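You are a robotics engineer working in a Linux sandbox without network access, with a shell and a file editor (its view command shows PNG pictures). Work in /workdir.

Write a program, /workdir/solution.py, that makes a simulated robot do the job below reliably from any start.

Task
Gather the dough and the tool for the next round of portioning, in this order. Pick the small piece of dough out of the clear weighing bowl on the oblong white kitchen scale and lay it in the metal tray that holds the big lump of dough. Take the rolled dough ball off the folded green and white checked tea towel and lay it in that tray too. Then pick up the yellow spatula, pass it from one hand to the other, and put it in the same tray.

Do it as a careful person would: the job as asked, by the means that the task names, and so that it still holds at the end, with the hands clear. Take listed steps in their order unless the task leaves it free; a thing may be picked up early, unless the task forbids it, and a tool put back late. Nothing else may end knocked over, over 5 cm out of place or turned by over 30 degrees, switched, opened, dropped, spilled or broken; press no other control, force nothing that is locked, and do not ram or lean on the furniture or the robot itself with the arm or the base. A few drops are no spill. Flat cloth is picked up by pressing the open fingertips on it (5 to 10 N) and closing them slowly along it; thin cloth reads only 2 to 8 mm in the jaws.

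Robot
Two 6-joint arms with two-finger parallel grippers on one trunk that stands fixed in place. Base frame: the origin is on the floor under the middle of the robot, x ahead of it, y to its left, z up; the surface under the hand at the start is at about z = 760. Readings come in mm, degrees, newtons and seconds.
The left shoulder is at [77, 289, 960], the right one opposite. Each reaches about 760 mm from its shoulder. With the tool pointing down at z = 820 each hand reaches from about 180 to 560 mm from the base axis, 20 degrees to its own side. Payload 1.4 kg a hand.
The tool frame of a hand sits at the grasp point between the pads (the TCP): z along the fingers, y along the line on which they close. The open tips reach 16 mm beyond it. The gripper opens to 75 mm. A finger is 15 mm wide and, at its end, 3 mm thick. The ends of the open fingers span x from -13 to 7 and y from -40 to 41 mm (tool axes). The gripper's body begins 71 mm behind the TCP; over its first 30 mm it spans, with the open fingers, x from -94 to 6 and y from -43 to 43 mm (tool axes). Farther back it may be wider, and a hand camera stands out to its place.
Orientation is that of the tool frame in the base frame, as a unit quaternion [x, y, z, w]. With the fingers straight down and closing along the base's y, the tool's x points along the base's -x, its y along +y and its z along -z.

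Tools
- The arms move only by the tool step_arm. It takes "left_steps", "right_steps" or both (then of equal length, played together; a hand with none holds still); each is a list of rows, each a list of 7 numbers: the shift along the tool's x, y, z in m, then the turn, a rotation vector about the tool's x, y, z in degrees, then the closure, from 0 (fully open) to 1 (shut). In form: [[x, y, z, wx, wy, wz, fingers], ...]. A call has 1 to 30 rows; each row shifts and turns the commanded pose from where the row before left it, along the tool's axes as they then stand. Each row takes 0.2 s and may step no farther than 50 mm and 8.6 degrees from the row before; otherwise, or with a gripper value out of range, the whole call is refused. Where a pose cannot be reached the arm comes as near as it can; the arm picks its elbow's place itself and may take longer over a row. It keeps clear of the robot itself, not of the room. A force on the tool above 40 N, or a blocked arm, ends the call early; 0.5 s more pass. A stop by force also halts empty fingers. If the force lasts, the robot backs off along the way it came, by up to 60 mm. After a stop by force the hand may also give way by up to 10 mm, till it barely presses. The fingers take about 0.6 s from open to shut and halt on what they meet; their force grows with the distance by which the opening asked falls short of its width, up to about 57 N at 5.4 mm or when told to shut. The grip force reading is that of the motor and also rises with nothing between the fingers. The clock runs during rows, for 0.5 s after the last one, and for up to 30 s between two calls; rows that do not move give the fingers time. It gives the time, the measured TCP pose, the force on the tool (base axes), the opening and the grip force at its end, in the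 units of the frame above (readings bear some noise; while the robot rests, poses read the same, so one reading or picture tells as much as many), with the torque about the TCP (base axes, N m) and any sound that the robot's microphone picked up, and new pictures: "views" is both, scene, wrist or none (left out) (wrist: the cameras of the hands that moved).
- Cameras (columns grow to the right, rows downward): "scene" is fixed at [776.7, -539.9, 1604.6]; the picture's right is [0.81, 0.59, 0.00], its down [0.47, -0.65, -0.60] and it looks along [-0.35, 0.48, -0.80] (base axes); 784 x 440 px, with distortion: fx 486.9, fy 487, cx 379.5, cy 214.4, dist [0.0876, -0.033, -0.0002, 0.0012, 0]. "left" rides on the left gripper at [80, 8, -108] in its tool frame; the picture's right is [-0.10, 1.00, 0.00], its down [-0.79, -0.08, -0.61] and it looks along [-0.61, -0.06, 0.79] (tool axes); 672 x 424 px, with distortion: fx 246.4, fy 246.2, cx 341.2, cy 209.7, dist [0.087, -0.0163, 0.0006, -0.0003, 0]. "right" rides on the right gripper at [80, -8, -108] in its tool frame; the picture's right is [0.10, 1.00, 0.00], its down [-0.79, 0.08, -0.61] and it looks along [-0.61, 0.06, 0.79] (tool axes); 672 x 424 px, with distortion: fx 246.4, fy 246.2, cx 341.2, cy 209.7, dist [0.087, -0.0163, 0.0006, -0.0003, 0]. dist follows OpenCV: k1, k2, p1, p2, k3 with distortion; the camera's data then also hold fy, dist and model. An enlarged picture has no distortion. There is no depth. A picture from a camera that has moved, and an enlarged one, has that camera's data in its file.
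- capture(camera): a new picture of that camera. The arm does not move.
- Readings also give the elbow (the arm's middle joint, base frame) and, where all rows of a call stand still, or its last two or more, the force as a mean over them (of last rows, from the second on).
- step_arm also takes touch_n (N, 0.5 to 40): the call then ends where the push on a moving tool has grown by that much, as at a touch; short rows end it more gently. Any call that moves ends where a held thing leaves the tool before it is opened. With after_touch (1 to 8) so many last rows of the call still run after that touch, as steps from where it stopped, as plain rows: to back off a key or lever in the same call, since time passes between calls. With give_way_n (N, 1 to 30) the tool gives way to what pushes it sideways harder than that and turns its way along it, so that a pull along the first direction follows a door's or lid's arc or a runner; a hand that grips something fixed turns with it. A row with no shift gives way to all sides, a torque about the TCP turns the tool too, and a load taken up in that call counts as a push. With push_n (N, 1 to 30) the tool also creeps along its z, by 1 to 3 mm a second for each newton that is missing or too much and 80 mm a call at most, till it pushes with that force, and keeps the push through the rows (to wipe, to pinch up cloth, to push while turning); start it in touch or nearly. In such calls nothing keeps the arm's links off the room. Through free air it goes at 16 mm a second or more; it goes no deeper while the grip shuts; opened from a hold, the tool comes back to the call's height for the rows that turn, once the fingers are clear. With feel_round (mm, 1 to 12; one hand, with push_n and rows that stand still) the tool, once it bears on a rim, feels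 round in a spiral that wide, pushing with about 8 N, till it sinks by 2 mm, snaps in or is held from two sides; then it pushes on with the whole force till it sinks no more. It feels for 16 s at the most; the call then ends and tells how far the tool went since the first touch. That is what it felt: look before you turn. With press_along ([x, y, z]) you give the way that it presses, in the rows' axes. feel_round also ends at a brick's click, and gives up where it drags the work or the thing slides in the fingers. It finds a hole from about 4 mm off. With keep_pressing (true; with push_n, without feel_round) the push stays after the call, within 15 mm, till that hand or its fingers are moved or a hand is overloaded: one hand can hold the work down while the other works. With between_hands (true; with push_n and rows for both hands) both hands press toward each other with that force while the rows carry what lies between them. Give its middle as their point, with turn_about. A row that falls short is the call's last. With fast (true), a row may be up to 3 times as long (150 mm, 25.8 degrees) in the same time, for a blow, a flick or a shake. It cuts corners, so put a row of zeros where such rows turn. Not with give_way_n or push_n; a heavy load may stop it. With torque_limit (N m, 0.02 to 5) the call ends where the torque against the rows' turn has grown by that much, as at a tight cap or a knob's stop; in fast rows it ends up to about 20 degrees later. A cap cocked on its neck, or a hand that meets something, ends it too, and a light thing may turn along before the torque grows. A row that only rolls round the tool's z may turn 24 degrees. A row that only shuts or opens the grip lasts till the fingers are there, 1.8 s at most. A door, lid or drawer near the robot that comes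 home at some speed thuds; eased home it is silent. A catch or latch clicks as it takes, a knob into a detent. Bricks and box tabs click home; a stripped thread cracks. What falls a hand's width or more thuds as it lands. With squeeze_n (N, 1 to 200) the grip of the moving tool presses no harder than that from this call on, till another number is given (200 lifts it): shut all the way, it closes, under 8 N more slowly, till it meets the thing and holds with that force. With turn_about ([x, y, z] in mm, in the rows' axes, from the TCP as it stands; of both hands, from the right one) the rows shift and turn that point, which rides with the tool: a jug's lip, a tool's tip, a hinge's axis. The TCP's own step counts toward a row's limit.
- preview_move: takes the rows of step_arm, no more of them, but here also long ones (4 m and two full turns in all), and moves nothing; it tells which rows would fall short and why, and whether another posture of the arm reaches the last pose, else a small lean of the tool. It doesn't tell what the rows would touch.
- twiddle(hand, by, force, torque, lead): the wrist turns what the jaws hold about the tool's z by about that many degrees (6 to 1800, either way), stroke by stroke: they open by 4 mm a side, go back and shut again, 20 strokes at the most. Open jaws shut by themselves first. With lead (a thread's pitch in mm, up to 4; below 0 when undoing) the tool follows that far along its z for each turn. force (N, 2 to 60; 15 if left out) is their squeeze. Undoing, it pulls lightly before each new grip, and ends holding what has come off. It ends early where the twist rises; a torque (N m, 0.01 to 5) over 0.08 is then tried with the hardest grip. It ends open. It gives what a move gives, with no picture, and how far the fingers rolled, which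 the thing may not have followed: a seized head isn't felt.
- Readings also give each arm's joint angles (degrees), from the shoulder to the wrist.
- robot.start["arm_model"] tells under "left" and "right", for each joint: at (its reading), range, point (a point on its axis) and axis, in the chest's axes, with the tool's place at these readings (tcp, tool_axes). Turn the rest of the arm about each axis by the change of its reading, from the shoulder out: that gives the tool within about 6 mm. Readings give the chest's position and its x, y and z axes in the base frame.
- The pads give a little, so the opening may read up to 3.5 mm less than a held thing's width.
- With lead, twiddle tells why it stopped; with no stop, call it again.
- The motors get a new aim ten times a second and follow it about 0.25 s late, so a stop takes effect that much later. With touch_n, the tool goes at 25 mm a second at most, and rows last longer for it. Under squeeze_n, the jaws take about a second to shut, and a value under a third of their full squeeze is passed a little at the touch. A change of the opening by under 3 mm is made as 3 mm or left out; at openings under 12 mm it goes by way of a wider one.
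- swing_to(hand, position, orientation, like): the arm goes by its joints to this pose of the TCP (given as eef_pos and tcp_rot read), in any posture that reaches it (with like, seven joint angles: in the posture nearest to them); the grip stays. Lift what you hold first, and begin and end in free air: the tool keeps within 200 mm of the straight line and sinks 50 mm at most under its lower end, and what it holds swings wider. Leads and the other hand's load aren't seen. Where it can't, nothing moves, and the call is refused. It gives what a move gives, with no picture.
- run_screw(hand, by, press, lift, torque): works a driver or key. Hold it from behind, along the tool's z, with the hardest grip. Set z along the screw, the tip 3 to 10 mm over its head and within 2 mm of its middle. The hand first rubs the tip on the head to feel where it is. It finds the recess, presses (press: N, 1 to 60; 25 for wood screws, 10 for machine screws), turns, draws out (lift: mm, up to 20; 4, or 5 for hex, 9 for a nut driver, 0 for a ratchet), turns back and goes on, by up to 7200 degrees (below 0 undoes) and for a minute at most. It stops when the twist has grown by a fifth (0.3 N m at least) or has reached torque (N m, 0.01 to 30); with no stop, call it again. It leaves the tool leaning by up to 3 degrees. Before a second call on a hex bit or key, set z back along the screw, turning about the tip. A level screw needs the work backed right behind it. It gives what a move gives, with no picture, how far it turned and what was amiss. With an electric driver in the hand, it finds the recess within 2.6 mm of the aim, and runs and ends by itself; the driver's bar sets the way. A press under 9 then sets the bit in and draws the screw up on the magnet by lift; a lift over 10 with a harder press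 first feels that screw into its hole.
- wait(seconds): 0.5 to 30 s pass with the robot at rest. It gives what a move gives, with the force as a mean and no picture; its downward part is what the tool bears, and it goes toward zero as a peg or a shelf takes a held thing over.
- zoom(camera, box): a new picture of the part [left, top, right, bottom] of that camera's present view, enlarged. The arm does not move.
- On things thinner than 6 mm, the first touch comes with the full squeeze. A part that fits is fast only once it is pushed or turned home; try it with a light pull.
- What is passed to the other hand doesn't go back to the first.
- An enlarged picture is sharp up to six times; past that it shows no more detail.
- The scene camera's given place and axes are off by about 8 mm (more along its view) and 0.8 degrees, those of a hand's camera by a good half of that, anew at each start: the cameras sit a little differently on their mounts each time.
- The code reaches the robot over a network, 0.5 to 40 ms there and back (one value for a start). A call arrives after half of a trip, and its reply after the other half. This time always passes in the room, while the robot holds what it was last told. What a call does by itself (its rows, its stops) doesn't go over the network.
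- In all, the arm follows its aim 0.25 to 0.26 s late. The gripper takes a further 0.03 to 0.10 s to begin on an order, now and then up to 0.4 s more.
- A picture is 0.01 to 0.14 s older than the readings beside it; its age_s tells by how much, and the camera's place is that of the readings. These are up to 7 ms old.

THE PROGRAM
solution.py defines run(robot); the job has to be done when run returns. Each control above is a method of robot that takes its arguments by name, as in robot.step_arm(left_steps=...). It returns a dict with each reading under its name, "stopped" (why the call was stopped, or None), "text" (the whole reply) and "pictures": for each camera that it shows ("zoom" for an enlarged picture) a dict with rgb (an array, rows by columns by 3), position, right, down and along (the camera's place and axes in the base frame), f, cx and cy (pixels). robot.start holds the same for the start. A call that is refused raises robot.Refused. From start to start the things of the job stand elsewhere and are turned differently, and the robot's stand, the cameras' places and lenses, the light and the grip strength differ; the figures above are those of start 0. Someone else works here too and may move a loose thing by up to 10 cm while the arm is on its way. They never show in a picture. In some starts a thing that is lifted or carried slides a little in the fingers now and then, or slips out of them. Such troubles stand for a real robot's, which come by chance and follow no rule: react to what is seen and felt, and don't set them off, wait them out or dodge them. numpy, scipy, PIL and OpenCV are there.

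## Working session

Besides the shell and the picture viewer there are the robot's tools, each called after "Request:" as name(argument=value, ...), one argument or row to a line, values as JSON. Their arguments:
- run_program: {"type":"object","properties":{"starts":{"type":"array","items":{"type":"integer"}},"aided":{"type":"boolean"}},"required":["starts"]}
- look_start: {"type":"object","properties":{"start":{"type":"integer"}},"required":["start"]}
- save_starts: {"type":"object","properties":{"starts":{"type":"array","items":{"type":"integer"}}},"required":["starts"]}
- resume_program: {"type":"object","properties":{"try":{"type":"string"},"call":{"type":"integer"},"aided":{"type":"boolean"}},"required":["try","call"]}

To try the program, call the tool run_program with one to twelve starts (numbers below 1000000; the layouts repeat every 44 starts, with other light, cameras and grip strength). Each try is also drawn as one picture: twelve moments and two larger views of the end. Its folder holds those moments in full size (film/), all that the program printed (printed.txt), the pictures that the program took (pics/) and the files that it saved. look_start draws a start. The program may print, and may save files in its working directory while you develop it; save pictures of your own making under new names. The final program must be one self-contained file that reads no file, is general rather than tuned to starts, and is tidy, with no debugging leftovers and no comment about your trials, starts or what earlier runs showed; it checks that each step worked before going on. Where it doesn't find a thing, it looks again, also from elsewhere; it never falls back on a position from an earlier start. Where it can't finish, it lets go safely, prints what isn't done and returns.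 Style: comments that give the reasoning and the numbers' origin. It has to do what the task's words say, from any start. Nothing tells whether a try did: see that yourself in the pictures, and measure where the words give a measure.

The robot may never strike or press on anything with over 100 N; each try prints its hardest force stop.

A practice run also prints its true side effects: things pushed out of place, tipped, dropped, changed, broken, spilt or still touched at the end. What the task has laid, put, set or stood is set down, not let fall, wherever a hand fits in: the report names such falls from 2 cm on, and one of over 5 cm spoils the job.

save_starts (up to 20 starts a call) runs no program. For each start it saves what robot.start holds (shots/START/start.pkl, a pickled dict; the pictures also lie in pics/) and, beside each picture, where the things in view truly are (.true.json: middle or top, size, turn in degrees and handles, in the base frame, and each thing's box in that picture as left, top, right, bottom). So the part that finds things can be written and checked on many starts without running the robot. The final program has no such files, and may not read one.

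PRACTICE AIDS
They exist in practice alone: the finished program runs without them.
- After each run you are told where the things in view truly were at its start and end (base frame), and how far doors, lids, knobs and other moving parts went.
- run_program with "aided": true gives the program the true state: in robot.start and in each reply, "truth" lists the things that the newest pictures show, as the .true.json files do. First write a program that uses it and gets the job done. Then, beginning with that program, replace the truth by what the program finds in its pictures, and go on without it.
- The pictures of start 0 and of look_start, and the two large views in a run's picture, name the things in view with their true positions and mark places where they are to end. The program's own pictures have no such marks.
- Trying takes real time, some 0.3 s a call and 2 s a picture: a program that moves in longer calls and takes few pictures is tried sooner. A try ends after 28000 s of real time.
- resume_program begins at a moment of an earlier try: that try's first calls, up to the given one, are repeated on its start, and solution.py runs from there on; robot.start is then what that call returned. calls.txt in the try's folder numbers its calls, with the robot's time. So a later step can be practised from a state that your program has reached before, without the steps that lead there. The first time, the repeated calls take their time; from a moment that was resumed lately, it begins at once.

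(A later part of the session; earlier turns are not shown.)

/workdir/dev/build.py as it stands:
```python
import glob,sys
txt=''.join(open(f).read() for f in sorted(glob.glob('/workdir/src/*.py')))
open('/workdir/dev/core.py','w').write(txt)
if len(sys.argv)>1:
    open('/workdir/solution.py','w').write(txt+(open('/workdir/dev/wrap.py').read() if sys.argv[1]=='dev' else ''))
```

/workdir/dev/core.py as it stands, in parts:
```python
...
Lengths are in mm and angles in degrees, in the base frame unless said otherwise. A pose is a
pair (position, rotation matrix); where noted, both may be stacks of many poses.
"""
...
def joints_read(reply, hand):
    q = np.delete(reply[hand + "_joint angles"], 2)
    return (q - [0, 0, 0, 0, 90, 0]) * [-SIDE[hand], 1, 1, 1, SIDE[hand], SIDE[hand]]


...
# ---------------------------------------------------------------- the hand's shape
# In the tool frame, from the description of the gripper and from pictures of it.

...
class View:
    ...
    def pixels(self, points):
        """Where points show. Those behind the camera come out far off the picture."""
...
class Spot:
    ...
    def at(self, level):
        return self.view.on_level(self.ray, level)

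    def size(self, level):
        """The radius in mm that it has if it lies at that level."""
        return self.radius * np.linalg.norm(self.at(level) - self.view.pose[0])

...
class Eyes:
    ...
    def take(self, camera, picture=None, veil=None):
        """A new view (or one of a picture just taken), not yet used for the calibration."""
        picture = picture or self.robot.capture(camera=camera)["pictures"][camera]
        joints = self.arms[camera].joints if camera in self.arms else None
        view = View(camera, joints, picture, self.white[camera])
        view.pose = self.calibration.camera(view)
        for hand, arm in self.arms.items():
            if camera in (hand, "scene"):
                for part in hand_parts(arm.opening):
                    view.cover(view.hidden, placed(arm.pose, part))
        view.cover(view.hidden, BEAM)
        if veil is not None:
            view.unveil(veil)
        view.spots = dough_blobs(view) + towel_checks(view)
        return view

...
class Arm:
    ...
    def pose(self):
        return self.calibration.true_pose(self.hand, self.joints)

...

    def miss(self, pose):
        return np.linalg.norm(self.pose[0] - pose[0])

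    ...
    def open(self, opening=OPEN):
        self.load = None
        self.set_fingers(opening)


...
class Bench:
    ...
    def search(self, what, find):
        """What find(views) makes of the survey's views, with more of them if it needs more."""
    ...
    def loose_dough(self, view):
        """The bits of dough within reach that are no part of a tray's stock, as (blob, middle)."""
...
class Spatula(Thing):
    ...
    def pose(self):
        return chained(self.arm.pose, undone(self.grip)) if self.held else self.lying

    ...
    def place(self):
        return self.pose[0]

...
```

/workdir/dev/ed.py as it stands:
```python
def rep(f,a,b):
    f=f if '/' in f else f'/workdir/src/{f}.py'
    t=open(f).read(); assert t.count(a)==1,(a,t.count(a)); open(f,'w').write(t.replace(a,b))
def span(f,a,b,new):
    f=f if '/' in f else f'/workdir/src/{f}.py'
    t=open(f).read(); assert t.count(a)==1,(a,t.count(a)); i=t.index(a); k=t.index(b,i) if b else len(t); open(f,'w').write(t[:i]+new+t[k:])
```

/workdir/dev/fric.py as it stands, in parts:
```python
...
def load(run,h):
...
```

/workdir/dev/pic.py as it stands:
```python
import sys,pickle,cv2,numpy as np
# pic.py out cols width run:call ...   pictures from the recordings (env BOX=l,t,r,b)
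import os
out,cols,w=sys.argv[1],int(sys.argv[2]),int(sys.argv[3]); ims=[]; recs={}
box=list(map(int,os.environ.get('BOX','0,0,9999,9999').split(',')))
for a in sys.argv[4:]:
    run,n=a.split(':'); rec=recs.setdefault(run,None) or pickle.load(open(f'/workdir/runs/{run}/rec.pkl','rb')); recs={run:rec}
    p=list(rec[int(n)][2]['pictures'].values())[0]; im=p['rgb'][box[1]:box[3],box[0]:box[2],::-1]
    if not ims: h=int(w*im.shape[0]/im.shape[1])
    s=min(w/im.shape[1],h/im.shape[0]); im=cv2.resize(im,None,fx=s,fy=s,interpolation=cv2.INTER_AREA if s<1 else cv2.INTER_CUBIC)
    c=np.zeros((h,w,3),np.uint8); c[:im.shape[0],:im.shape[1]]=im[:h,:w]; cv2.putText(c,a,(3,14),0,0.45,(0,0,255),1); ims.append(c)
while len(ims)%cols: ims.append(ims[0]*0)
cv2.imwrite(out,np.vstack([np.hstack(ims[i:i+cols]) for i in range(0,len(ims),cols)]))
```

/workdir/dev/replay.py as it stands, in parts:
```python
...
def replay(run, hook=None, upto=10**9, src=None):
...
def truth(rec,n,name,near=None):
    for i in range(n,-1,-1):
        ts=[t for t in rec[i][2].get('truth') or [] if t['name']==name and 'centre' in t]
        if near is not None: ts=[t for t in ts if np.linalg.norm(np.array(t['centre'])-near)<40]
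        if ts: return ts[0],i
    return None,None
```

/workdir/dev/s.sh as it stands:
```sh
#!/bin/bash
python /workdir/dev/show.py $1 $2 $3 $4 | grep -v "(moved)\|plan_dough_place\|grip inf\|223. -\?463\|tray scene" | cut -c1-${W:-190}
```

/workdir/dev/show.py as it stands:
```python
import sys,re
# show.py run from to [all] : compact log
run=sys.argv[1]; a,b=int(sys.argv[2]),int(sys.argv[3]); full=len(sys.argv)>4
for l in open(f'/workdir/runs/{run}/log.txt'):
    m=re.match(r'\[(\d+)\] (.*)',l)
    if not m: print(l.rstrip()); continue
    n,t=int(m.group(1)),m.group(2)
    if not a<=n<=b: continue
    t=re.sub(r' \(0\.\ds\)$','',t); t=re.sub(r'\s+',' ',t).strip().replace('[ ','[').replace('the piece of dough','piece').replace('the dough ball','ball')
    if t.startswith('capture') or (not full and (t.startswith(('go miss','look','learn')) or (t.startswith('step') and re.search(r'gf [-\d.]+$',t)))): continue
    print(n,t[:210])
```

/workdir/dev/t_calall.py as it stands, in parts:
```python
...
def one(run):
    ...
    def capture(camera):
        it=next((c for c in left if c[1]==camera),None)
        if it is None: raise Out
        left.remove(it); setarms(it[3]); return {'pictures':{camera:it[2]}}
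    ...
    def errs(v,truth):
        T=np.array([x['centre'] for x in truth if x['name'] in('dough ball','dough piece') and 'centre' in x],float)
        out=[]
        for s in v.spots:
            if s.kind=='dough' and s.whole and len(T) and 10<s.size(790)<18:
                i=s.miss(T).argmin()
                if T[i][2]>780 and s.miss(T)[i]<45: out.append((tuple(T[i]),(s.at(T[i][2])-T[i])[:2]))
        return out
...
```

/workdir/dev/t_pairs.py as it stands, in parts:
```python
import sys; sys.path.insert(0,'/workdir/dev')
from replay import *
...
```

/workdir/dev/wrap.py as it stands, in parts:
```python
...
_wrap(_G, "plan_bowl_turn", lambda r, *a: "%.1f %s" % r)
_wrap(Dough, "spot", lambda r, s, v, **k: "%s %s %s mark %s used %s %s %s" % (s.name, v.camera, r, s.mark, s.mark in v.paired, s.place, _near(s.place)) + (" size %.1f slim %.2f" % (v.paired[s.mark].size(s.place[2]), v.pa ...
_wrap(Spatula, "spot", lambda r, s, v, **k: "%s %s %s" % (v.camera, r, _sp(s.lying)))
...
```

```bash
cd /workdir; grep -n "^\[\(23\|24\|41\|42\|51\|52\)\]" runs/043_start35/log.txt | cut -c1-200 | grep -v "plan_"; cat > /tmp/t1.py <<'EOF'
import sys; sys.path.insert(0,'/workdir/dev')
from replay import *
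np.set_printoptions(precision=1,suppress=True,linewidth=190)
N=[0]
def hook(n,rec,G):
    N[0]=n
    if 'B' in G and not G.get('_w'):
        G['_w']=1; D=G['Dough']; s0=D.spot
        def spot(s,v,**k):
            p0=s.place.copy(); r=s0(s,v,**k); n=N[0]+1
            t,_=truth(rec,n,'dough piece',p0)
            print(n,'age',rec[n][2]['pictures'][v.camera].get('age_s'),'q',v.joints,'before',p0,'after',s.place,'true',t and t['centre'], t and t.get('box'))
            for b,m in s.bench.loose_dough(v): print('    blob px',v.pixels(m),m,'size %.1f'%b.size(m[2]),b.whole,'at bowl',b.at(813.5))
            if t: print('    true px',v.pixels(np.array(t['centre'],float)), 'cam',v.pose[0], 'read cam', rec[n][2]['pictures'][v.camera]['position'])
            return r
        D.spot=spot
G,rec=replay('043_start35',hook,53)
EOF
timeout 400 python /tmp/t1.py
```

```text
97:[23]    step r 21 rows -> [ 604.1 -347.6 1011.1] F [-10.6   0.6  -5.7] w 75.0 gf 0.0 
98:[23] go       miss [-0.4  0.8 -2.9] (0.0s)
99:[23] travel right [ 597.9 -347.1 1010. ] tilt 30 q [-5. 49. 30. 67.  1. -1.] miss [-0.4  0.8 -2.9] (0.0s)
100:[24]    capture right
101:[24] look ('right', 7, 0) (0.1s)
102:[24] spot the piece of dough right True mark 33 used True [ 736.5 -392.5  813.5] err [43.5 -6.5  1.5] size 16.7 slim 1.59 (0.0s)
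155:[41]    step r 21 rows -> [ 605.1 -347.7 1011.9] F [-10.5   0.5  -5.1] w 75.0 gf 0.0 
156:[41] go       miss [ 0.5  0.9 -2. ] (0.0s)
157:[41] travel right [ 597.9 -347.1 1010. ] tilt 30 q [-5. 49. 30. 67.  1. -1.] miss [ 0.5  0.9 -2. ] (0.0s)
158:[42]    capture right
159:[42] look ('right', 6, 0) (0.1s)
160:[42] spot the piece of dough right True mark 34 used True [ 716.2 -386.8  813.5] err [52.2 -7.8  1.5] size 17.6 slim 1.57 (0.0s)
186:[51]    step r 20 rows -> [ 589.7 -347.6 1017.6] F [-7.1 -0.2 -3.4] w 75.0 gf 0.0 
187:[51] go       miss [ 3.9 -1.2  1.9] (0.0s)
188:[51] travel right [ 578.  -345.3 1010. ] tilt 30 q [-5. 40. 46. 60.  1. -1.] miss [ 3.9 -1.2  1.9] (0.0s)
189:[52]    capture right
190:[52] look ('right', 9, 0) (0.1s)
191:[52] spot the piece of dough right True mark 35 used True [ 663.  -380.8  813.5] err [-1.  -1.8  1.5] size 15.8 slim 1.56 (0.0s)
24 age 0.109 q [-5.3 49.4 29.9 67.1  0.7 -0.9] before [ 685.1 -384.9  813.5] after [ 736.5 -392.5  813.5] true [693.0, -386.0, 812.0] None
    blob px [469.6 112.5] [ 768.2 -166.2  773.5] size 19.4 True at bowl [ 727.5 -190.8  813.5]
    blob px [314.8 115.1] [ 736.5 -392.5  813.5] size 16.7 True at bowl [ 736.5 -392.5  813.5]
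    blob px [659.2 124.6] [793.5 111.  773.5] size 13.3 False at bowl [749.4  48.1 813.5]
    true px [316.3  86.7] cam [ 473.7 -344.5 1063.2] read cam [ 478.  -343.6 1056.9]
42 age 0.109 q [-5.3 49.9 28.8 67.6  0.7 -0.9] before [ 707.1 -385.2  813.5] after [ 716.2 -386.8  813.5] true [683.0, -380.0, 812.0] None
    blob px [317.4 101.7] [ 716.2 -386.8  813.5] size 17.6 True at bowl [ 716.2 -386.8  813.5]
    blob px [468.6 119.5] [ 785.  -160.2  773.5] size 20.1 True at bowl [ 742.3 -185.6  813.5]
    true px [320.5  77.5] cam [ 474.5 -344.4 1063.8] read cam [ 478.6 -343.9 1057.4]
45 age 0.106 q [-13.4  50.   55.9  24.9  28.9  38. ] before [ 716.2 -386.8  813.5] after [ 669.7 -367.9  813.5] true [683.0, -380.0, 812.0] None
    blob px [425.6  11.4] [ 669.7 -367.9  813.5] size 8.6 False at bowl [ 669.7 -367.9  813.5]
    true px [394.1   7.2] cam [ 567.3 -464.3  938.9] read cam [ 573.8 -467.5  942.5]
the piece of dough: it has been moved
52 age 0.11 q [-5.4 40.8 44.3 60.3  0.4 -0.9] before [ 669.7 -367.9  813.5] after [ 663.  -380.8  813.5] true [664.0, -379.0, 812.0] None
    blob px [321.2  70.4] [ 663.  -380.8  813.5] size 15.8 True at bowl [ 663.  -380.8  813.5]
    blob px [660.5 102.4] [746.6  72.4 773.5] size 12.4 False at bowl [707.1  15.5 813.5]
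    true px [323.   70.2] cam [ 457.2 -343.9 1066. ] read cam [ 462.9 -342.8 1061. ]
```

```bash
cd /workdir; cat > /tmp/t2.py <<'EOF'
import re,glob
for d in sorted(glob.glob('/workdir/runs/0[34]*')):
    L=open(d+'/log.txt').read().split('\n'); q=None
    for i,l in enumerate(L):
        m=re.search(r'travel (\w+) \[(.*?)\] tilt (\d+) q \[(.*?)\]',l)
        if m: q=(l.split()[0],m.group(1),m.group(2),m.group(4)); k=i
        m=re.search(r'spot the (piece|dough).* used True \[(.*?)\] err \[(.*?)\]',l)
        if m and q and i-k<5 and float(q[2].split()[2])>990:
            e=[float(x) for x in m.group(3).split()]
            if abs(e[0])>16 or abs(e[1])>16 or float(q[3].split()[2])<33: print(d[-11:],q[0],q[1][0],'q',' '.join(q[3].split()),'err',e)
EOF
python /tmp/t2.py | tail -70
```

```text
Traceback (most recent call last):
  File "/tmp/t2.py", line 3, in <module>
    L=open(d+'/log.txt').read().split('\n'); q=None
      ~~~~^^^^^^^^^^^^^^
FileNotFoundError: [Errno 2] No such file or directory: '/workdir/runs/032_start76/log.txt'
```

```bash
cd /workdir; sed -i "s#glob.glob('/workdir/runs/0\[34\]\*')#[x[:-8] for x in glob.glob('/workdir/runs/0[234]*/log.txt')]#" /tmp/t2.py; python /tmp/t2.py | tail -70
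```

```text
/020_start5 [21] l q -11. 50. 32. 56. 2. 0. err [-3.9, 2.0, 1.5]
/037_start9 [19] r q -9. 48. 32. 68. -3. -3. err [3.5, 1.6, 1.5]
039_start20 [19] r q -6. 49. 31. 69. 1. -1. err [8.1, 7.1, 1.5]
043_start35 [23] r q -5. 49. 30. 67. 1. -1. err [43.5, -6.5, 1.5]
043_start35 [41] r q -5. 49. 30. 67. 1. -1. err [52.2, -7.8, 1.5]
043_start35 [76] r q -10. 49. 30. 67. 1. -0. err [100.6, -6.6, -40.5]
043_start78 [22] r q -64. 34. 49. 80. 4. 4. err [-19.8, 20.9, 1.5]
```

```bash
cd /workdir; cat > /tmp/t3.py <<'EOF'
import pickle,numpy as np
np.set_printoptions(precision=3,suppress=True,linewidth=190)
rec=pickle.load(open('/workdir/runs/043_start35/rec.pkl','rb'))
for n in (23,24,25,41,42,51,52,76,77):
    r=rec[n][2]; print(n,rec[n][0],r.get('time'),r.get('right_joint angles'),r.get('right_eef_pos'),r.get('right_elbow'))
    if rec[n][0]=='capture': p=r['pictures']['right']; print('   ',p['position'],p['along'],[k for k in r])
print(rec[23][2]['text'][:1500])
print(np.array(rec[23][1]['right_steps'])[-8:]*[1000,1000,1000,1,1,1,1])
print(rec[24][2]['text'][:600]); print([t for t in rec[24][2]['truth'] if 'piece' in t['name']])
EOF
python /tmp/t3.py; dev/s.sh 043_start35 60 85 | cut -c1-170 | grep -v "miss"
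```

```text
23 step_arm 89.5 [-5.3, 49.4, 0.0, 29.9, 67.1, 89.3, 0.9] [604.1, -347.6, 1011.1] [280.0, -319.9, 1132.2]
24 capture None None None None
    [ 478.  -343.6 1056.9] [ 0.946 -0.029 -0.324] ['stopped', 'text', 'taken', 'truth', 'pictures']
25 step_arm 93.8 [1.4, 45.9, 0.0, 62.4, 42.1, 99.4, -39.1] [608.1, -340.9, 903.7] [270.1, -295.1, 1144.2]
41 step_arm 127.0 [-5.3, 49.9, 0.0, 28.8, 67.6, 89.3, 0.9] [605.1, -347.7, 1011.9] [281.0, -321.1, 1130.0]
42 capture None None None None
    [ 478.6 -343.9 1057.4] [ 0.946 -0.03  -0.322] ['stopped', 'text', 'taken', 'truth', 'pictures']
51 step_arm 149.8 [-5.4, 40.8, 0.0, 44.3, 60.3, 89.6, 0.9] [589.7, -347.6, 1017.6] [251.9, -318.0, 1160.0]
52 capture None None None None
    [ 462.9 -342.8 1061. ] [ 0.951 -0.035 -0.306] ['stopped', 'text', 'taken', 'truth', 'pictures']
76 step_arm 192.4 [-10.5, 49.4, 0.0, 28.9, 67.5, 89.2, 0.7] [598.3, -396.3, 1016.6] [276.8, -340.1, 1132.1]
77 capture None None None None
    [ 472.4 -381.6 1060.9] [ 0.944 -0.111 -0.312] ['stopped', 'text', 'taken', 'truth', 'pictures']
time: 89.5
left_eef_pos: [228.0, 476.2, 1022.7]
left_tcp_rot: [-0.376, 0.926, 0.03, 0.027]
left_force: [1.9, 2.9, 0.8]
left_ft_torque: [0.0, 0.0, -0.01]
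left_gripper_width: 75.0
left_grasp_force: 0.1
left_joint angles: [-44.9, 0.2, 0.0, 94.1, 81.5, 91.9, -0.7]
left_elbow: [74.9, 315.2, 1223.9]
right_eef_pos: [604.1, -347.6, 1011.1]
right_tcp_rot: [0.05, 0.956, -0.005, 0.288]
right_force: [-10.6, 0.6, -5.7]
right_ft_torque: [0.0, -0.1, 0.01]
right_gripper_width: 75.0
right_grasp_force: 0.0
right_joint angles: [-5.3, 49.4, 0.0, 29.9, 67.1, 89.3, 0.9]
right_elbow: [280.0, -319.9, 1132.2]
right joints allow a turn about the tool's z of: [120.0, -120.0]
chest position: [0.1, -0.2, 959.8]
chest axes: [[1.0, 0.0, 0.0], [0.0, 1.0, 0.0], [0.0, 0.0, 1.0]]
[[-18.465  26.329  10.676  -1.434  -2.114  -2.565   0.   ]
 [-12.735  22.463   9.126  -1.247  -1.228  -2.075   0.   ]
 [-11.219  17.687   7.606  -0.998  -1.325  -1.572   0.   ]
 [ -7.591  12.37    5.451  -0.708  -0.909  -1.066   0.   ]
 [ -4.335   7.207   3.239  -0.417  -0.523  -0.609   0.   ]
 [ -1.769   2.968   1.353  -0.173  -0.214  -0.249   0.   ]
 [ -0.276   0.465   0.213  -0.027  -0.034  -0.039   0.   ]
 [  0.      0.      0.      0.      0.      0.      0.   ]]
taken
[{'name': 'dough piece', 'centre': [693.0, -386.0, 812.0], 'corners': [[709.0, -386.0, 813.0], [699.0, -370.0, 809.0], [679.0, -393.0, 809.0], [683.0, -401.0, 814.0]], 'top_z': 823.0}, {'name': 'dough piece', 'centre': [687.0, -176.0, 771.0], 'corners': [[698.0, -184.0, 768.0], [688.0, -162.0, 766.0], [676.0, -169.0, 768.0], [694.0, -189.0, 774.0]], 'top_z': 784.0}, {'name': 'dough piece', 'centre': [725.0, -192.0, 770.0], 'corners': [[743.0, -195.0, 772.0], [712.0, -184.0, 767.0], [707.0, -188.0, 772.0], [738.0, -199.0, 768.0]], 'top_z': 781.0}, {'name': 'dough piece', 'centre': [667.0, -147.0, 773.0], 'corners': [[674.0, -159.0, 769.0], [672.0, -134.0, 773.0], [660.0, -138.0, 769.0], [656.0, -159.0, 768.0]],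 'top_z': 783.0}, {'name': 'dough piece', 'centre': [696.0, -150.0, 772.0], 'corners': [[711.0, -153.0, 768.0], [707.0, -139.0, 773.0], [686.0, -142.0, 773.0], [684.0, -157.0, 768.0]], 'top_z': 783.0}]
66 presses True 21.0
67 follow_grip True [3.7 0. 13.6] err [-3.5 0.7 2.3]
69 follow_grip False [3.7 0. 13.6] err [-36. 6. 42.]
73 withdraw
74 spot piece scene True mark None used False [676.4 -383.3 813.5] err [-6.6 0.7 -0.5]
75 fit bowl scene reach 100 -> [632.7 -422.6 32. ] 0.66 [('weighing bowl', [641.0, -424.0, 833.0], -148.0)]
75 plan_dough_grip 2.1 right [671.4 -386.5 821.5] tilt 39 q [-13. 70. 35. 41. 27. 37.] radius 12.6 focus [-11.4 -10.8 0. ] crowd 0.0 open 40
77 spot piece right True mark 36 used True [783.6 -390.6 773.5] err [100.6 -6.6 -40.5] size 19.1 slim 1.63
77 plan_dough_grip 87.7 right [774.7 -389.7 780.8] tilt 60 q [-8. 82. 35. -2. 3. 7.] radius 15.0 focus [26.1 -6.8 0. ] crowd 83.2 open 46
80 withdraw
80 plan_dough_grip 87.7 right [774.7 -389.7 780.8] tilt 60 q [-8. 82. 35. -2. 3. 7.] radius 15.0 focus [26.1 -6.8 0. ] crowd 83.2 open 46
82 spot piece right True mark None used False [697.1 -386.1 813.5] err [14.1 -2.1 -0.5]
84 spot piece right True mark 37 used True [687.2 -385. 813.5] err [4.2 -1. -0.5] size 14.9 slim 1.67
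84 plan_dough_grip 1.5 right [681.8 -382.7 821.5] tilt 39 q [-6. 64. 48. 25. -10. -14.] radius 11.6 focus [18.8 -5.8 0. ] crowd 0.3 open 37
84 plan_dough_grip 1.5 right [681.8 -382.7 821.5] tilt 39 q [-6. 64. 48. 25. -10. -14.] radius 11.6 focus [18.8 -5.8 0. ] crowd 0.3 open 37
```

```bash
cd /workdir; cat > solution.py <<'EOF'
import numpy as np, cv2
from scipy import ndimage
def run(robot):
    def look(tag, r=None):
        p = robot.capture(camera="right")["pictures"]["right"]
        hsv = cv2.cvtColor(cv2.GaussianBlur(p["rgb"], (0, 0), 1), cv2.COLOR_RGB2HSV)
        m = (hsv[..., 1] > 100) & (hsv[..., 0] > 17) & (hsv[..., 0] < 30)
        m[170:] = 0; m[:, :280] = 0; m[:, 370:] = 0
        y, x = np.nonzero(m)
        print(tag, "px %.1f %.1f" % (x.mean(), y.mean()), np.round(p["along"], 3), np.round(p["position"], 1), r and r["right_joint angles"], r and r["right_force"], p.get("age_s"))
    look("first")
    for i in range(3):
        look("wait", robot.wait(seconds=0.5))
    for dz in (-5, -5, -10, 10, 5, 5):
        r = robot.step_arm(right_steps=[[0.00083 * -dz, 0, 0.00056 * dz, 0, 0, 0, 0], [0] * 7])
        look(f"step {dz}", r)
        look("wait", robot.wait(seconds=0.5))
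EOF
```

```text
(no output)
```

Request:
resume_program(
  try="043_start35",
  call=23,
)

```text
start 35: the program ran to its end; ended at 105 s after 31 calls; force stops 0; side effects: none; picture: runs/045_start35/film.png
truly, at the start (base frame, mm): dough piece middle [693.0, -386.0, 812.0]; work tray top [658.0, -131.0, 763.0], turned -86.0 degrees; dough ball middle [430.0, -280.0, 786.0]; spatula middle [331.0, -48.0, 763.0], turned 169.0 degrees; work tray middle [658.0, -131.0, 774.0], turned -86.0 degrees; folded tea towel middle [405.0, -255.0, 768.0], turned -90.0 degrees; scale zero button middle [582.0, -379.0, 787.0], slid to -0.0 (shut 0.0, open 2.0); dough ball middle [564.0, 97.0, 773.0]; scale power button middle [653.0, -327.0, 787.0], slid to -0.0 (shut 0.0, open 2.0); dough ball middle [612.0, 94.0, 774.0]; dough piece middle [667.0, -147.0, 773.0]; dough ball middle [624.0, 47.0, 774.0]; dough ball middle [611.0, 145.0, 772.0]; dough piece middle [651.0, -71.0, 770.0]; dough piece middle [687.0, -176.0, 771.0]; dough ball middle [611.0, 189.0, 774.0]
truly, at the end (base frame, mm): dough piece middle [693.0, -386.0, 812.0]; work tray top [658.0, -131.0, 763.0], turned -86.0 degrees; dough ball middle [430.0, -280.0, 786.0]; spatula middle [331.0, -48.0, 763.0], turned 169.0 degrees; work tray middle [658.0, -131.0, 774.0], turned -86.0 degrees; weighing bowl middle [672.0, -429.0, 833.0], turned -144.0 degrees; scale zero button middle [582.0, -379.0, 787.0], slid to -0.0 (shut 0.0, open 2.0); scale power button middle [653.0, -327.0, 787.0], slid to -0.0 (shut 0.0, open 2.0); kitchen scale middle [654.0, -404.0, 780.0], turned -144.0 degrees; dough piece middle [687.0, -176.0, 771.0]; round scale tare button middle [774.0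, -456.0, 782.0], slid to -0.0 (shut 0.0, open 2.0); dough piece middle [725.0, -192.0, 770.0]; round scale power button middle [792.0, -437.0, 782.0], slid to -0.0 (shut 0.0, open 2.0); dough piece middle [667.0, -147.0, 773.0]; folded tea towel middle [405.0, -255.0, 768.0], turned -90.0 degrees; dough piece middle [696.0, -150.0, 772.0]
truly, parts that move: scale zero button slides from 0 (shut) to 2 (open) mm: -0 at the start, -0 to -0 on the way, -0 at the end; scale power button slides from 0 (shut) to 2 (open) mm: -0 at the start, -0 to -0 on the way, -0 at the end; round scale power button slides from 0 (shut) to 2 (open) mm: -0 at the start, -0 to -0 on the way, -0 at the end; round scale tare button slides from 0 (shut) to 2 (open) mm: -0 at the start, -0 to -0 on the way, -0 at the end
first px 314.6 115.0 [ 0.946 -0.029 -0.324] [ 477.9 -343.7 1056.9] None None 0.109
wait px 315.6 91.4 [ 0.948 -0.029 -0.316] [ 478.4 -343.7 1058.6] [-5.3, 49.5, 0.0, 29.4, 67.1, 89.3, 0.9] [-9.4, 0.1, -3.9] 0.103
wait px 315.5 91.3 [ 0.948 -0.029 -0.316] [ 478.4 -343.7 1058.6] [-5.3, 49.5, 0.0, 29.4, 67.1, 89.3, 0.9] [-8.6, 0.6, -4.3] 0.088
wait px 315.4 91.2 [ 0.948 -0.029 -0.316] [ 478.5 -343.6 1058.7] [-5.3, 49.5, 0.0, 29.4, 67.1, 89.3, 0.9] [-8.6, 0.3, -4.7] 0.106
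step -5 px 315.0 92.9 [ 0.939 -0.028 -0.343] [ 475.5 -342.9 1051.2] [-5.2, 48.4, 0.0, 33.5, 65.8, 89.3, 0.9] [12.6, -2.9, 4.1] 0.114
wait px 314.3 106.6 [ 0.938 -0.027 -0.346] [ 474.8 -342.9 1050.8] [-5.2, 48.4, 0.0, 33.6, 65.8, 89.3, 0.9] [11.1, -1.6, 3.8] 0.099
step -5 px 314.6 104.7 [ 0.94  -0.028 -0.34 ] [ 469.3 -342.5 1054.2] [-5.3, 45.3, 0.0, 38.3, 63.8, 89.3, 0.9] [9.2, -2.4, 3.8] 0.106
wait px 314.5 104.8 [ 0.94  -0.028 -0.34 ] [ 469.2 -342.5 1054.2] [-5.2, 45.3, 0.0, 38.4, 63.8, 89.3, 0.9] [8.9, -1.2, 4.1] 0.091
step -10 px 314.8 109.8 [ 0.94  -0.028 -0.341] [ 459.4 -341.5 1052.8] [-5.2, 41.0, 0.0, 46.2, 60.4, 89.3, 0.9] [11.4, 0.1, 4.3] 0.109
wait px 314.7 111.4 [ 0.939 -0.028 -0.342] [ 459.4 -341.6 1052.6] [-5.3, 41.0, 0.0, 46.2, 60.4, 89.3, 0.9] [5.7, -1.1, 2.0] 0.117
step 10 px 315.0 93.7 [ 0.948 -0.028 -0.316] [ 468.6 -342.1 1058.6] [-5.2, 43.8, 0.0, 39.8, 62.4, 89.3, 0.9] [-11.9, 1.2, -5.6] 0.101
wait px 315.0 93.2 [ 0.948 -0.028 -0.316] [ 468.7 -342.1 1058.6] [-5.2, 43.8, 0.0, 39.8, 62.4, 89.3, 0.9] [-11.4, 1.9, -5.9] 0.109
step 5 px 314.8 91.0 [ 0.949 -0.028 -0.315] [ 473.8 -342.8 1058.7] [-5.2, 46.3, 0.0, 35.2, 64.5, 89.3, 0.9] [-7.5, 1.2, -3.4] 0.094
wait px 314.8 91.0 [ 0.949 -0.028 -0.315] [ 473.8 -342.7 1058.7] [-5.2, 46.3, 0.0, 35.2, 64.5, 89.3, 0.9] [-8.1, 1.0, -3.8] 0.112
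step 5 px 314.0 104.7 [ 0.948 -0.028 -0.317] [ 478.1 -343.1 1058.8] [-5.2, 49.3, 0.0, 29.7, 67.1, 89.3, 0.9] [-13.0, 0.9, -5.6] 0.086
wait px 314.7 87.0 [ 0.951 -0.028 -0.308] [ 478.8 -343.1 1060.8] [-5.2, 49.4, 0.0, 29.0, 67.2, 89.3, 0.9] [-9.6, 0.2, -4.4] 0.104
```

```bash
cd /workdir/dev; cat > /tmp/e2.py <<'EOF'
from ed import *
rep('e_eyes','''        picture = picture or self.robot.capture(camera=camera)["pictures"][camera]
''','''        if picture is None and camera in self.arms:
            self.arms[camera].rest()
        picture = picture or self.robot.capture(camera=camera)["pictures"][camera]
''')
rep('f_move','''    def miss(self, pose):
''','''    def rest(self):
        """Stretched out, the hand still nods by up to 6 degrees as a move ends, but not 0.5 s on."""
        self.joints = joints_read(self.robot.wait(seconds=0.5), self.hand)

    def miss(self, pose):
''')
EOF
PYTHONPATH=. python /tmp/e2.py; cd ..; python dev/build.py dev; dev/s.sh 043_start61 18 56 | cut -c1-180; grep -c . runs/043_start61/calls.txt
```

```text
18 fit bowl scene reach 100 -> [720.9 -375.9 36. ] 0.66 [('weighing bowl', [722.0, -379.0, 833.0], -144.0)]
18 plan_dough_grip 9.4 right [736.4 -333.5 826.2] tilt 47 q [-2. 68. 42. 18. -7. -23.] radius 13.0 focus [0. 0. 0.] crowd 0.0 open 40
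19 travel right [617.9 -348.8 1010. ] tilt 40 q [-4. 36. 55. 44. -4. 1.] miss [2.4 -0.3 3.9]
20 spot piece right True mark 46 used True [739.4 -333.7 813.5] err [-3.6 2.3 1.5] size 14.9 slim 1.53
20 plan_dough_grip 15.6 right [732.9 -333.9 825.8] tilt 43 q [-2. 74. 28. 30. -6. -16.] radius 12.0 focus [-12.2 -10.7 0. ] crowd 3.4 open 50
20 plan_bowl_turn 4.7 [691.1 -372.5 126. ] (2.2s)
20 plan_stroke right [603.4 -374. 860.6] tilt 41 q [0. 43. 79. 35. -40. -105.] from [720.9 -375.9 36. ] to [691.1 -372.5 111. ] goal [691.1 -372.5 126. ]
21 travel right [582.1 -368. 899.8] tilt 41 q [1. 35. 82. 39. -40. -106.] miss [-0.8 -0.1 -2. ]
23 settle right miss [0.6 1.3 2.1] rot [-0. 0. 0.]
25 fit bowl scene reach 30 -> [724.9 -371.9 38.5] 0.60 [('weighing bowl', [724.0, -375.0, 834.0], -141.0)]
33 fit bowl scene reach 30 -> [692.1 -374.5 110.5] 0.56 [('weighing bowl', [693.0, -377.0, 834.0], -68.0)]
39 fit bowl scene reach 100 -> [694.1 -375.5 111.5] 0.70 [('weighing bowl', [694.0, -378.0, 833.0], -68.0)]
39 plan_dough_grip 1.4 right [653.6 -349. 822.1] tilt 30 q [-6. 65. 42. 43. 12. 30.] radius 12.0 focus [-12.2 -10.7 0. ] crowd 0.0 open 40
40 travel right [597.9 -347.1 1010. ] tilt 30 q [-4. 45. 36. 65. -4. 1.] miss [1.7 -2.7 -2.8]
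41 spot piece right True mark 47 used True [662.5 -344.9 813.5] err [4.5 1.1 1.5] size 15.6 slim 1.64
41 plan_dough_grip 1.9 right [658.9 -341.4 822. ] tilt 33 q [1. 67. 38. 46. -26. -38.] radius 12.2 focus [7.8 -13.8 0. ] crowd 0.0 open 40
42 travel right [625.9 -339.1 932. ] tilt 33 q [1. 54. 38. 59. -26. -38.] miss [-1.3 0.2 -3.6]
44 spot piece right True mark 47 used True [662.7 -343.9 812.4] err [4.7 2.1 0.4] size 14.6 slim 1.41
46 spot piece right True mark 47 used True [660.9 -344.2 812.7] err [2.9 1.8 0.7] size 12.8 slim 1.37
48 spot piece right True mark 47 used False [660.9 -344.2 812.7] err [2.9 1.8 0.7]
50 step r 5 rows -> [660.4 -334.4 831.4] F [-11.7 -0.5 -0.1] w 39.8 gf 0.2 stopped in row 4 (right hand): the force on the tool passed its limit at 40 N (the readings are from afte
55 withdraw
56 fit bowl scene reach 100 -> [693.1 -375.5 111.5] 0.69 [('weighing bowl', [694.0, -377.0, 833.0], -69.0)]
56 plan_dough_grip 2.8 right [656.7 -342.3 821.3] tilt 30 q [-1. 64. 45. 39. -14. -18.] radius 12.2 focus [7.8 -13.8 0. ] crowd 0.0 open 45
215
```

```bash
cd /workdir; grep "^\[\(4[2-9]\|5[0-2]\)\]" runs/043_start61/log.txt | cut -c1-330; python dev/pic.py dev/m2.png 3 672 043_start61:44 043_start61:46 043_start61:48; cat > /tmp/t3.py <<'EOF'
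import pickle,numpy as np
np.set_printoptions(precision=2,suppress=True,linewidth=190)
rec=pickle.load(open('/workdir/runs/043_start61/rec.pkl','rb'))
for n in (47,49,50):
    r=rec[n][2]; print(n,rec[n][0],r.get('time'),r.get('right_joint angles'),r.get('right_eef_pos'),r.get('right_force'),r.get('right_ft_torque'))
    print(np.array(rec[n][1]['right_steps'])*[1000,1000,1000,1,1,1,1])
print(r['text'][:500])
EOF
python /tmp/t3.py
```

```text
[42]    step r 11 rows -> [ 623.  -335.1  939.2] F [-7.1 -1.  -0.7] w 74.9 gf 0.1 
[42] go       miss [-1.3  0.2 -3.6] (0.0s)
[42] travel right [ 625.9 -339.1  932. ] tilt 33 q [  1.  54.  38.  59. -26. -38.] miss [-1.3  0.2 -3.6] (0.0s)
[43]    step r 4 rows -> [ 623.  -334.7  939.2] F [-1.7 -0.4  0.4] w 39.8 gf 0.0 
[44]    capture right
[44] spot the piece of dough right True mark 47 used True [ 662.7 -343.9  812.4] err [4.7 2.1 0.4] size 14.6 slim 1.41 (0.0s)
[45]    step r 11 rows -> [ 636.7 -336.2  892.9] F [-1.5 -0.8  0.5] w 39.8 gf 0.1 
[45] go       miss [-2.1 -0.7 -3. ] (0.0s)
[46]    capture right
[46] spot the piece of dough right True mark 47 used True [ 660.9 -344.2  812.7] err [2.9 1.8 0.7] size 12.8 slim 1.37 (0.0s)
[47]    step r 9 rows -> [ 652.3 -336.3  858.9] F [3.1 0.2 1.2] w 39.8 gf 0.1 
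[47] go       miss [ 3.2 -0.4  0.2] (0.0s)
[48]    capture right
[48] spot the piece of dough right True mark 47 used False [ 660.9 -344.2  812.7] err [2.9 1.8 0.7] (0.0s)
[49]    step r 10 rows -> [ 659.3 -335.6  836.2] F [-3.8 -0.4  1.3] w 39.8 gf 0.0 
[49] go       miss [2.1 0.2 4.9] (0.0s)
[50]    step r 5 rows -> [ 660.4 -334.4  831.4] F [-11.7  -0.5  -0.1] w 39.8 gf 0.2 stopped in row 4 (right hand): the force on the tool passed its limit at 40 N (the readings are from after the stop); the commanded pose is now the measured one heard: click
[51]    step r 4 rows -> [ 660.6 -334.2  831.9] F [-4.8 -0.1  0.5] w 39.8 gf 0.1 
[52]    step r 8 rows -> [ 647.8 -324.4  844.8] F [ 7.   0.  -1.5] w 39.8 gf 0.0 
[52] go       miss [-3.2  0.6 -7.7] (0.0s)
47 step_arm 123.9 [1.1, 62.8, 0.0, 40.6, 47.5, 115.6, 37.8] [652.3, -336.3, 858.9] [3.1, 0.2, 1.2] [-0.03, 0.01, -0.03]
[[ 2.59 -1.07  2.5   0.31  0.28 -0.23  0.47]
 [ 1.01  0.3   2.9  -0.02 -0.03 -0.24  0.47]
 [ 2.29  1.4   5.45 -0.07 -0.06 -0.06  0.47]
 [ 3.    1.91  7.14 -0.09 -0.08  0.03  0.47]
 [-0.61  3.58  5.24 -0.44 -0.52  0.3   0.47]
 [ 0.52  2.27  4.52 -0.24 -0.28  0.16  0.47]
 [ 1.2   0.71  2.77 -0.03 -0.03  0.01  0.47]
 [ 0.22  0.13  0.51 -0.01 -0.01  0.    0.47]
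 [ 0.    0.    0.    0.    0.    0.    0.47]]
49 step_arm 126.5 [1.1, 66.3, 0.0, 39.1, 45.4, 115.6, 38.2] [659.3, -335.6, 836.2] [-3.8, -0.4, 1.3] [-0.02, 0.08, 0.0]
[[ 1.21  0.26  1.75  0.04  0.04  0.01  0.47]
 [ 0.91  0.3   1.64  0.08 -0.02  0.25  0.47]
 [-0.52  1.39  2.16 -0.07 -0.34  0.19  0.47]
 [ 2.29  0.48  4.53  0.19 -0.11 -0.    0.47]
 [ 3.14  0.95  5.    0.05  0.04 -0.02  0.47]
 [ 2.88  0.91  4.51  0.03  0.05 -0.02  0.47]
 [ 2.06  0.66  3.22  0.02  0.03 -0.01  0.47]
 [ 1.    0.32  1.56  0.01  0.02 -0.01  0.47]
 [ 0.18  0.06  0.28  0.    0.   -0.    0.47]
 [ 0.    0.    0.    0.    0.    0.    0.47]]
50 step_arm 127.7 [1.3, 66.2, 0.0, 40.5, 43.7, 115.8, 38.2] [660.4, -334.4, 831.4] [-11.7, -0.5, -0.1] [0.08, -0.05, 0.03]
[[ 2.32 -1.89 -0.32  0.21  0.35 -0.57  0.47]
 [ 1.92 -0.17  1.04  0.09  0.12 -0.21  0.47]
 [ 1.92 -0.16  1.05  0.09  0.12 -0.21  0.47]
 [ 0.5  -0.04  0.27  0.02  0.03 -0.05  0.47]
 [ 0.    0.    0.    0.    0.    0.    0.47]]
time: 127.7
left_eef_pos: [218.2, 463.4, 1017.8]
left_tcp_rot: [-0.384, 0.923, 0.013, -0.006]
left_force: [-0.3, 0.2, -0.2]
left_ft_torque: [-0.01, -0.04, 0.02]
left_gripper_width: 74.9
left_grasp_force: 0.1
left_joint angles: [-44.7, 0.4, 0.0, 95.6, 84.1, 91.7, 0.5]
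left_elbow: [76.0, 315.1, 1224.0]
right_eef_pos: [660.4, -334.4, 831.4]
right_tcp_rot: [0.352, 0.876, -0.118, 0.307]
right_force: [-11.7, -0.5, -0.1]
right_ft_torque: [0.08, -0.05, 0.03]
right_gripper_width: 39.8
right_grasp_force: 
```

View /workdir/dev/m2.png

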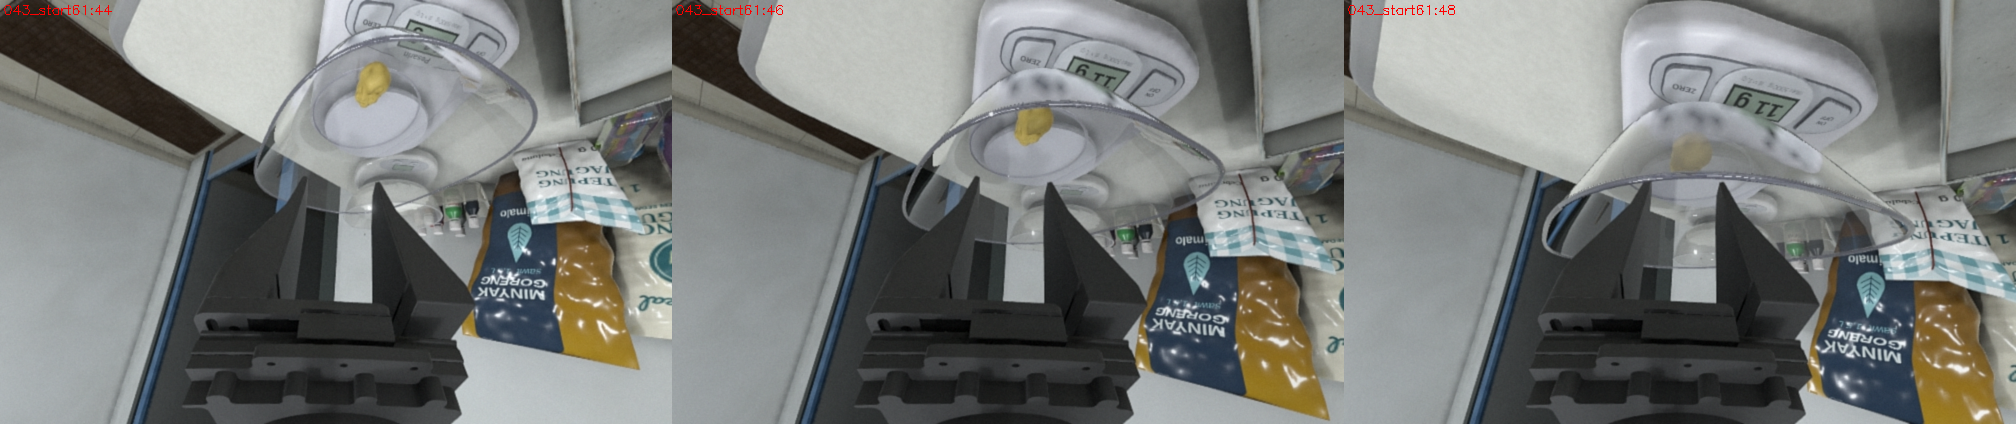

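```bash
cd /workdir; grep -H "stopped in row" runs/0[34]*/log.txt | sed 's/(the readings.*one//' | cut -c1-230; echo; grep -H "heard" runs/04[03]*/log.txt | cut -c1-150 | grep -v stopped | head -40; ls runs/0[34]*/log.txt | wc -l
```

```text
runs/039_start83/log.txt:[160]    step r 4 rows -> [ 177.6 -431.1  799.8] F [ 0.6 -0.6  0.1] w 25.1 gf 0.0 stopped in row 4 (right hand): the held thing left the tool; the commanded pose is now the measured one
runs/043_start61/log.txt:[50]    step r 5 rows -> [ 660.4 -334.4  831.4] F [-11.7  -0.5  -0.1] w 39.8 gf 0.2 stopped in row 4 (right hand): the force on the tool passed its limit at 40 N  heard: click

49
```

```bash
cd /workdir; cat > solution.py <<'EOF'
import numpy as np, cv2
def run(robot):
    def look():
        p = robot.capture(camera="right")["pictures"]["right"]
        hsv = cv2.cvtColor(cv2.GaussianBlur(p["rgb"], (0, 0), 1), cv2.COLOR_RGB2HSV)
        m = (hsv[..., 1] > 100) & (hsv[..., 0] > 17) & (hsv[..., 0] < 30)
        m[170:] = 0; m[:, :280] = 0; m[:, 370:] = 0
        return np.nonzero(m)[0].mean()
    robot.wait(seconds=0.5); last = look(); t0 = robot.wait(seconds=0.5)["time"]
    def test(tag, ds):
        nonlocal last, t0
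        r = robot.step_arm(right_steps=[[0.00083 * -d, 0, 0.00056 * d, 0, 0, 0, 0] for d in ds])
        a = look(); w = robot.wait(seconds=0.5); b = look()
        q, q2 = r["right_joint angles"], w["right_joint angles"]
        print(tag, "dt %.1f px %.0f>%.0f>%.0f" % (r["time"] - t0, last, a, b), q[1], q[3], q[4], "|", q2[1], q2[3], q2[4])
        last = b; t0 = robot.wait(seconds=0.5)["time"]
    for d in (0, -4, -5, -8):
        if d: test("move%d" % d, [d / 4] * 4 + [0])
        test(" z1", [0]); test(" z4", [0] * 4); test(" z8", [0] * 8)
    for d in (5, 5, 5):
        test("move%d+4z" % d, [d / 4] * 4 + [0] * 4)
EOF
```

```text
(no output)
```

Request:
resume_program(
  try="043_start35",
  call=23,
)

```text
start 35: the program ran to its end; ended at 158 s after 93 calls; force stops 0; side effects: none; picture: runs/046_start35/film.png
truly, at the start (base frame, mm): dough piece middle [693.0, -386.0, 812.0]; work tray top [658.0, -131.0, 763.0], turned -86.0 degrees; dough ball middle [430.0, -280.0, 786.0]; spatula middle [331.0, -48.0, 763.0], turned 169.0 degrees; work tray middle [658.0, -131.0, 774.0], turned -86.0 degrees; folded tea towel middle [405.0, -255.0, 768.0], turned -90.0 degrees; scale zero button middle [582.0, -379.0, 787.0], slid to -0.0 (shut 0.0, open 2.0); dough ball middle [564.0, 97.0, 773.0]; scale power button middle [653.0, -327.0, 787.0], slid to -0.0 (shut 0.0, open 2.0); dough ball middle [612.0, 94.0, 774.0]; dough piece middle [667.0, -147.0, 773.0]; dough ball middle [624.0, 47.0, 774.0]; dough ball middle [611.0, 145.0, 772.0]; dough piece middle [651.0, -71.0, 770.0]; dough piece middle [687.0, -176.0, 771.0]; dough ball middle [611.0, 189.0, 774.0]
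truly, at the end (base frame, mm): dough piece middle [693.0, -386.0, 812.0]; work tray top [658.0, -131.0, 763.0], turned -86.0 degrees; dough ball middle [430.0, -280.0, 786.0]; spatula middle [331.0, -48.0, 763.0], turned 169.0 degrees; work tray middle [658.0, -131.0, 774.0], turned -86.0 degrees; weighing bowl middle [672.0, -429.0, 833.0], turned -144.0 degrees; scale zero button middle [582.0, -379.0, 787.0], slid to -0.0 (shut 0.0, open 2.0); scale power button middle [653.0, -327.0, 787.0], slid to -0.0 (shut 0.0, open 2.0); kitchen scale middle [654.0, -404.0, 780.0], turned -144.0 degrees; dough piece middle [687.0, -176.0, 771.0]; dough piece middle [725.0, -192.0, 770.0]; round scale tare button middle [774.0, -456.0, 782.0], slid to -0.0 (shut 0.0, open 2.0); round scale power button middle [792.0, -437.0, 782.0], slid to -0.0 (shut 0.0, open 2.0); dough piece middle [667.0, -147.0, 773.0]; folded tea towel middle [405.0, -255.0, 768.0], turned -90.0 degrees; dough piece middle [696.0, -150.0, 772.0]
truly, parts that move: scale zero button slides from 0 (shut) to 2 (open) mm: -0 at the start, -0 to -0 on the way, -0 at the end; scale power button slides from 0 (shut) to 2 (open) mm: -0 at the start, -0 to -0 on the way, -0 at the end; round scale power button slides from 0 (shut) to 2 (open) mm: -0 at the start, -0 to -0 on the way, -0 at the end; round scale tare button slides from 0 (shut) to 2 (open) mm: -0 at the start, -0 to -0 on the way, -0 at the end
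 z1 dt 0.7 px 91>91>91 49.5 29.4 67.1 | 49.5 29.4 67.1
 z4 dt 1.4 px 91>89>89 49.4 28.9 67.4 | 49.4 28.9 67.4
 z8 dt 2.2 px 89>89>89 49.5 28.9 67.4 | 49.5 28.9 67.4
move-4 dt 1.5 px 89>106>106 48.9 32.2 66.7 | 48.9 32.2 66.7
 z1 dt 0.7 px 106>106>106 48.9 32.2 66.7 | 48.9 32.3 66.7
 z4 dt 1.3 px 106>106>106 48.9 32.3 66.6 | 48.9 32.3 66.6
 z8 dt 2.1 px 106>105>105 48.9 32.3 66.6 | 48.9 32.3 66.6
move-5 dt 1.5 px 105>106>106 46.2 37.2 64.3 | 46.2 37.2 64.3
 z1 dt 0.7 px 106>106>106 46.2 37.2 64.3 | 46.2 37.2 64.3
 z4 dt 1.4 px 106>106>106 46.2 37.3 64.3 | 46.2 37.3 64.3
 z8 dt 2.2 px 106>106>106 46.1 37.3 64.3 | 46.1 37.3 64.3
move-8 dt 1.6 px 106>111>111 42.4 44.1 61.3 | 42.4 44.1 61.3
 z1 dt 0.8 px 111>111>111 42.4 44.1 61.3 | 42.4 44.1 61.3
 z4 dt 1.3 px 111>111>111 42.3 44.1 61.3 | 42.3 44.1 61.3
 z8 dt 2.1 px 111>111>111 42.3 44.2 61.3 | 42.3 44.2 61.3
move5+4z dt 2.1 px 111>93>92 42.8 41.2 61.9 | 42.8 41.2 61.9
move5+4z dt 2.1 px 92>91>91 45.0 37.4 63.5 | 45.0 37.4 63.5
move5+4z dt 2.1 px 91>89>89 47.5 32.8 65.5 | 47.5 32.8 65.5
```

```bash
cd /workdir; python dev/build.py dev; python -c "import ast;ast.parse(open('solution.py').read())"
```

```text
(no output)
```

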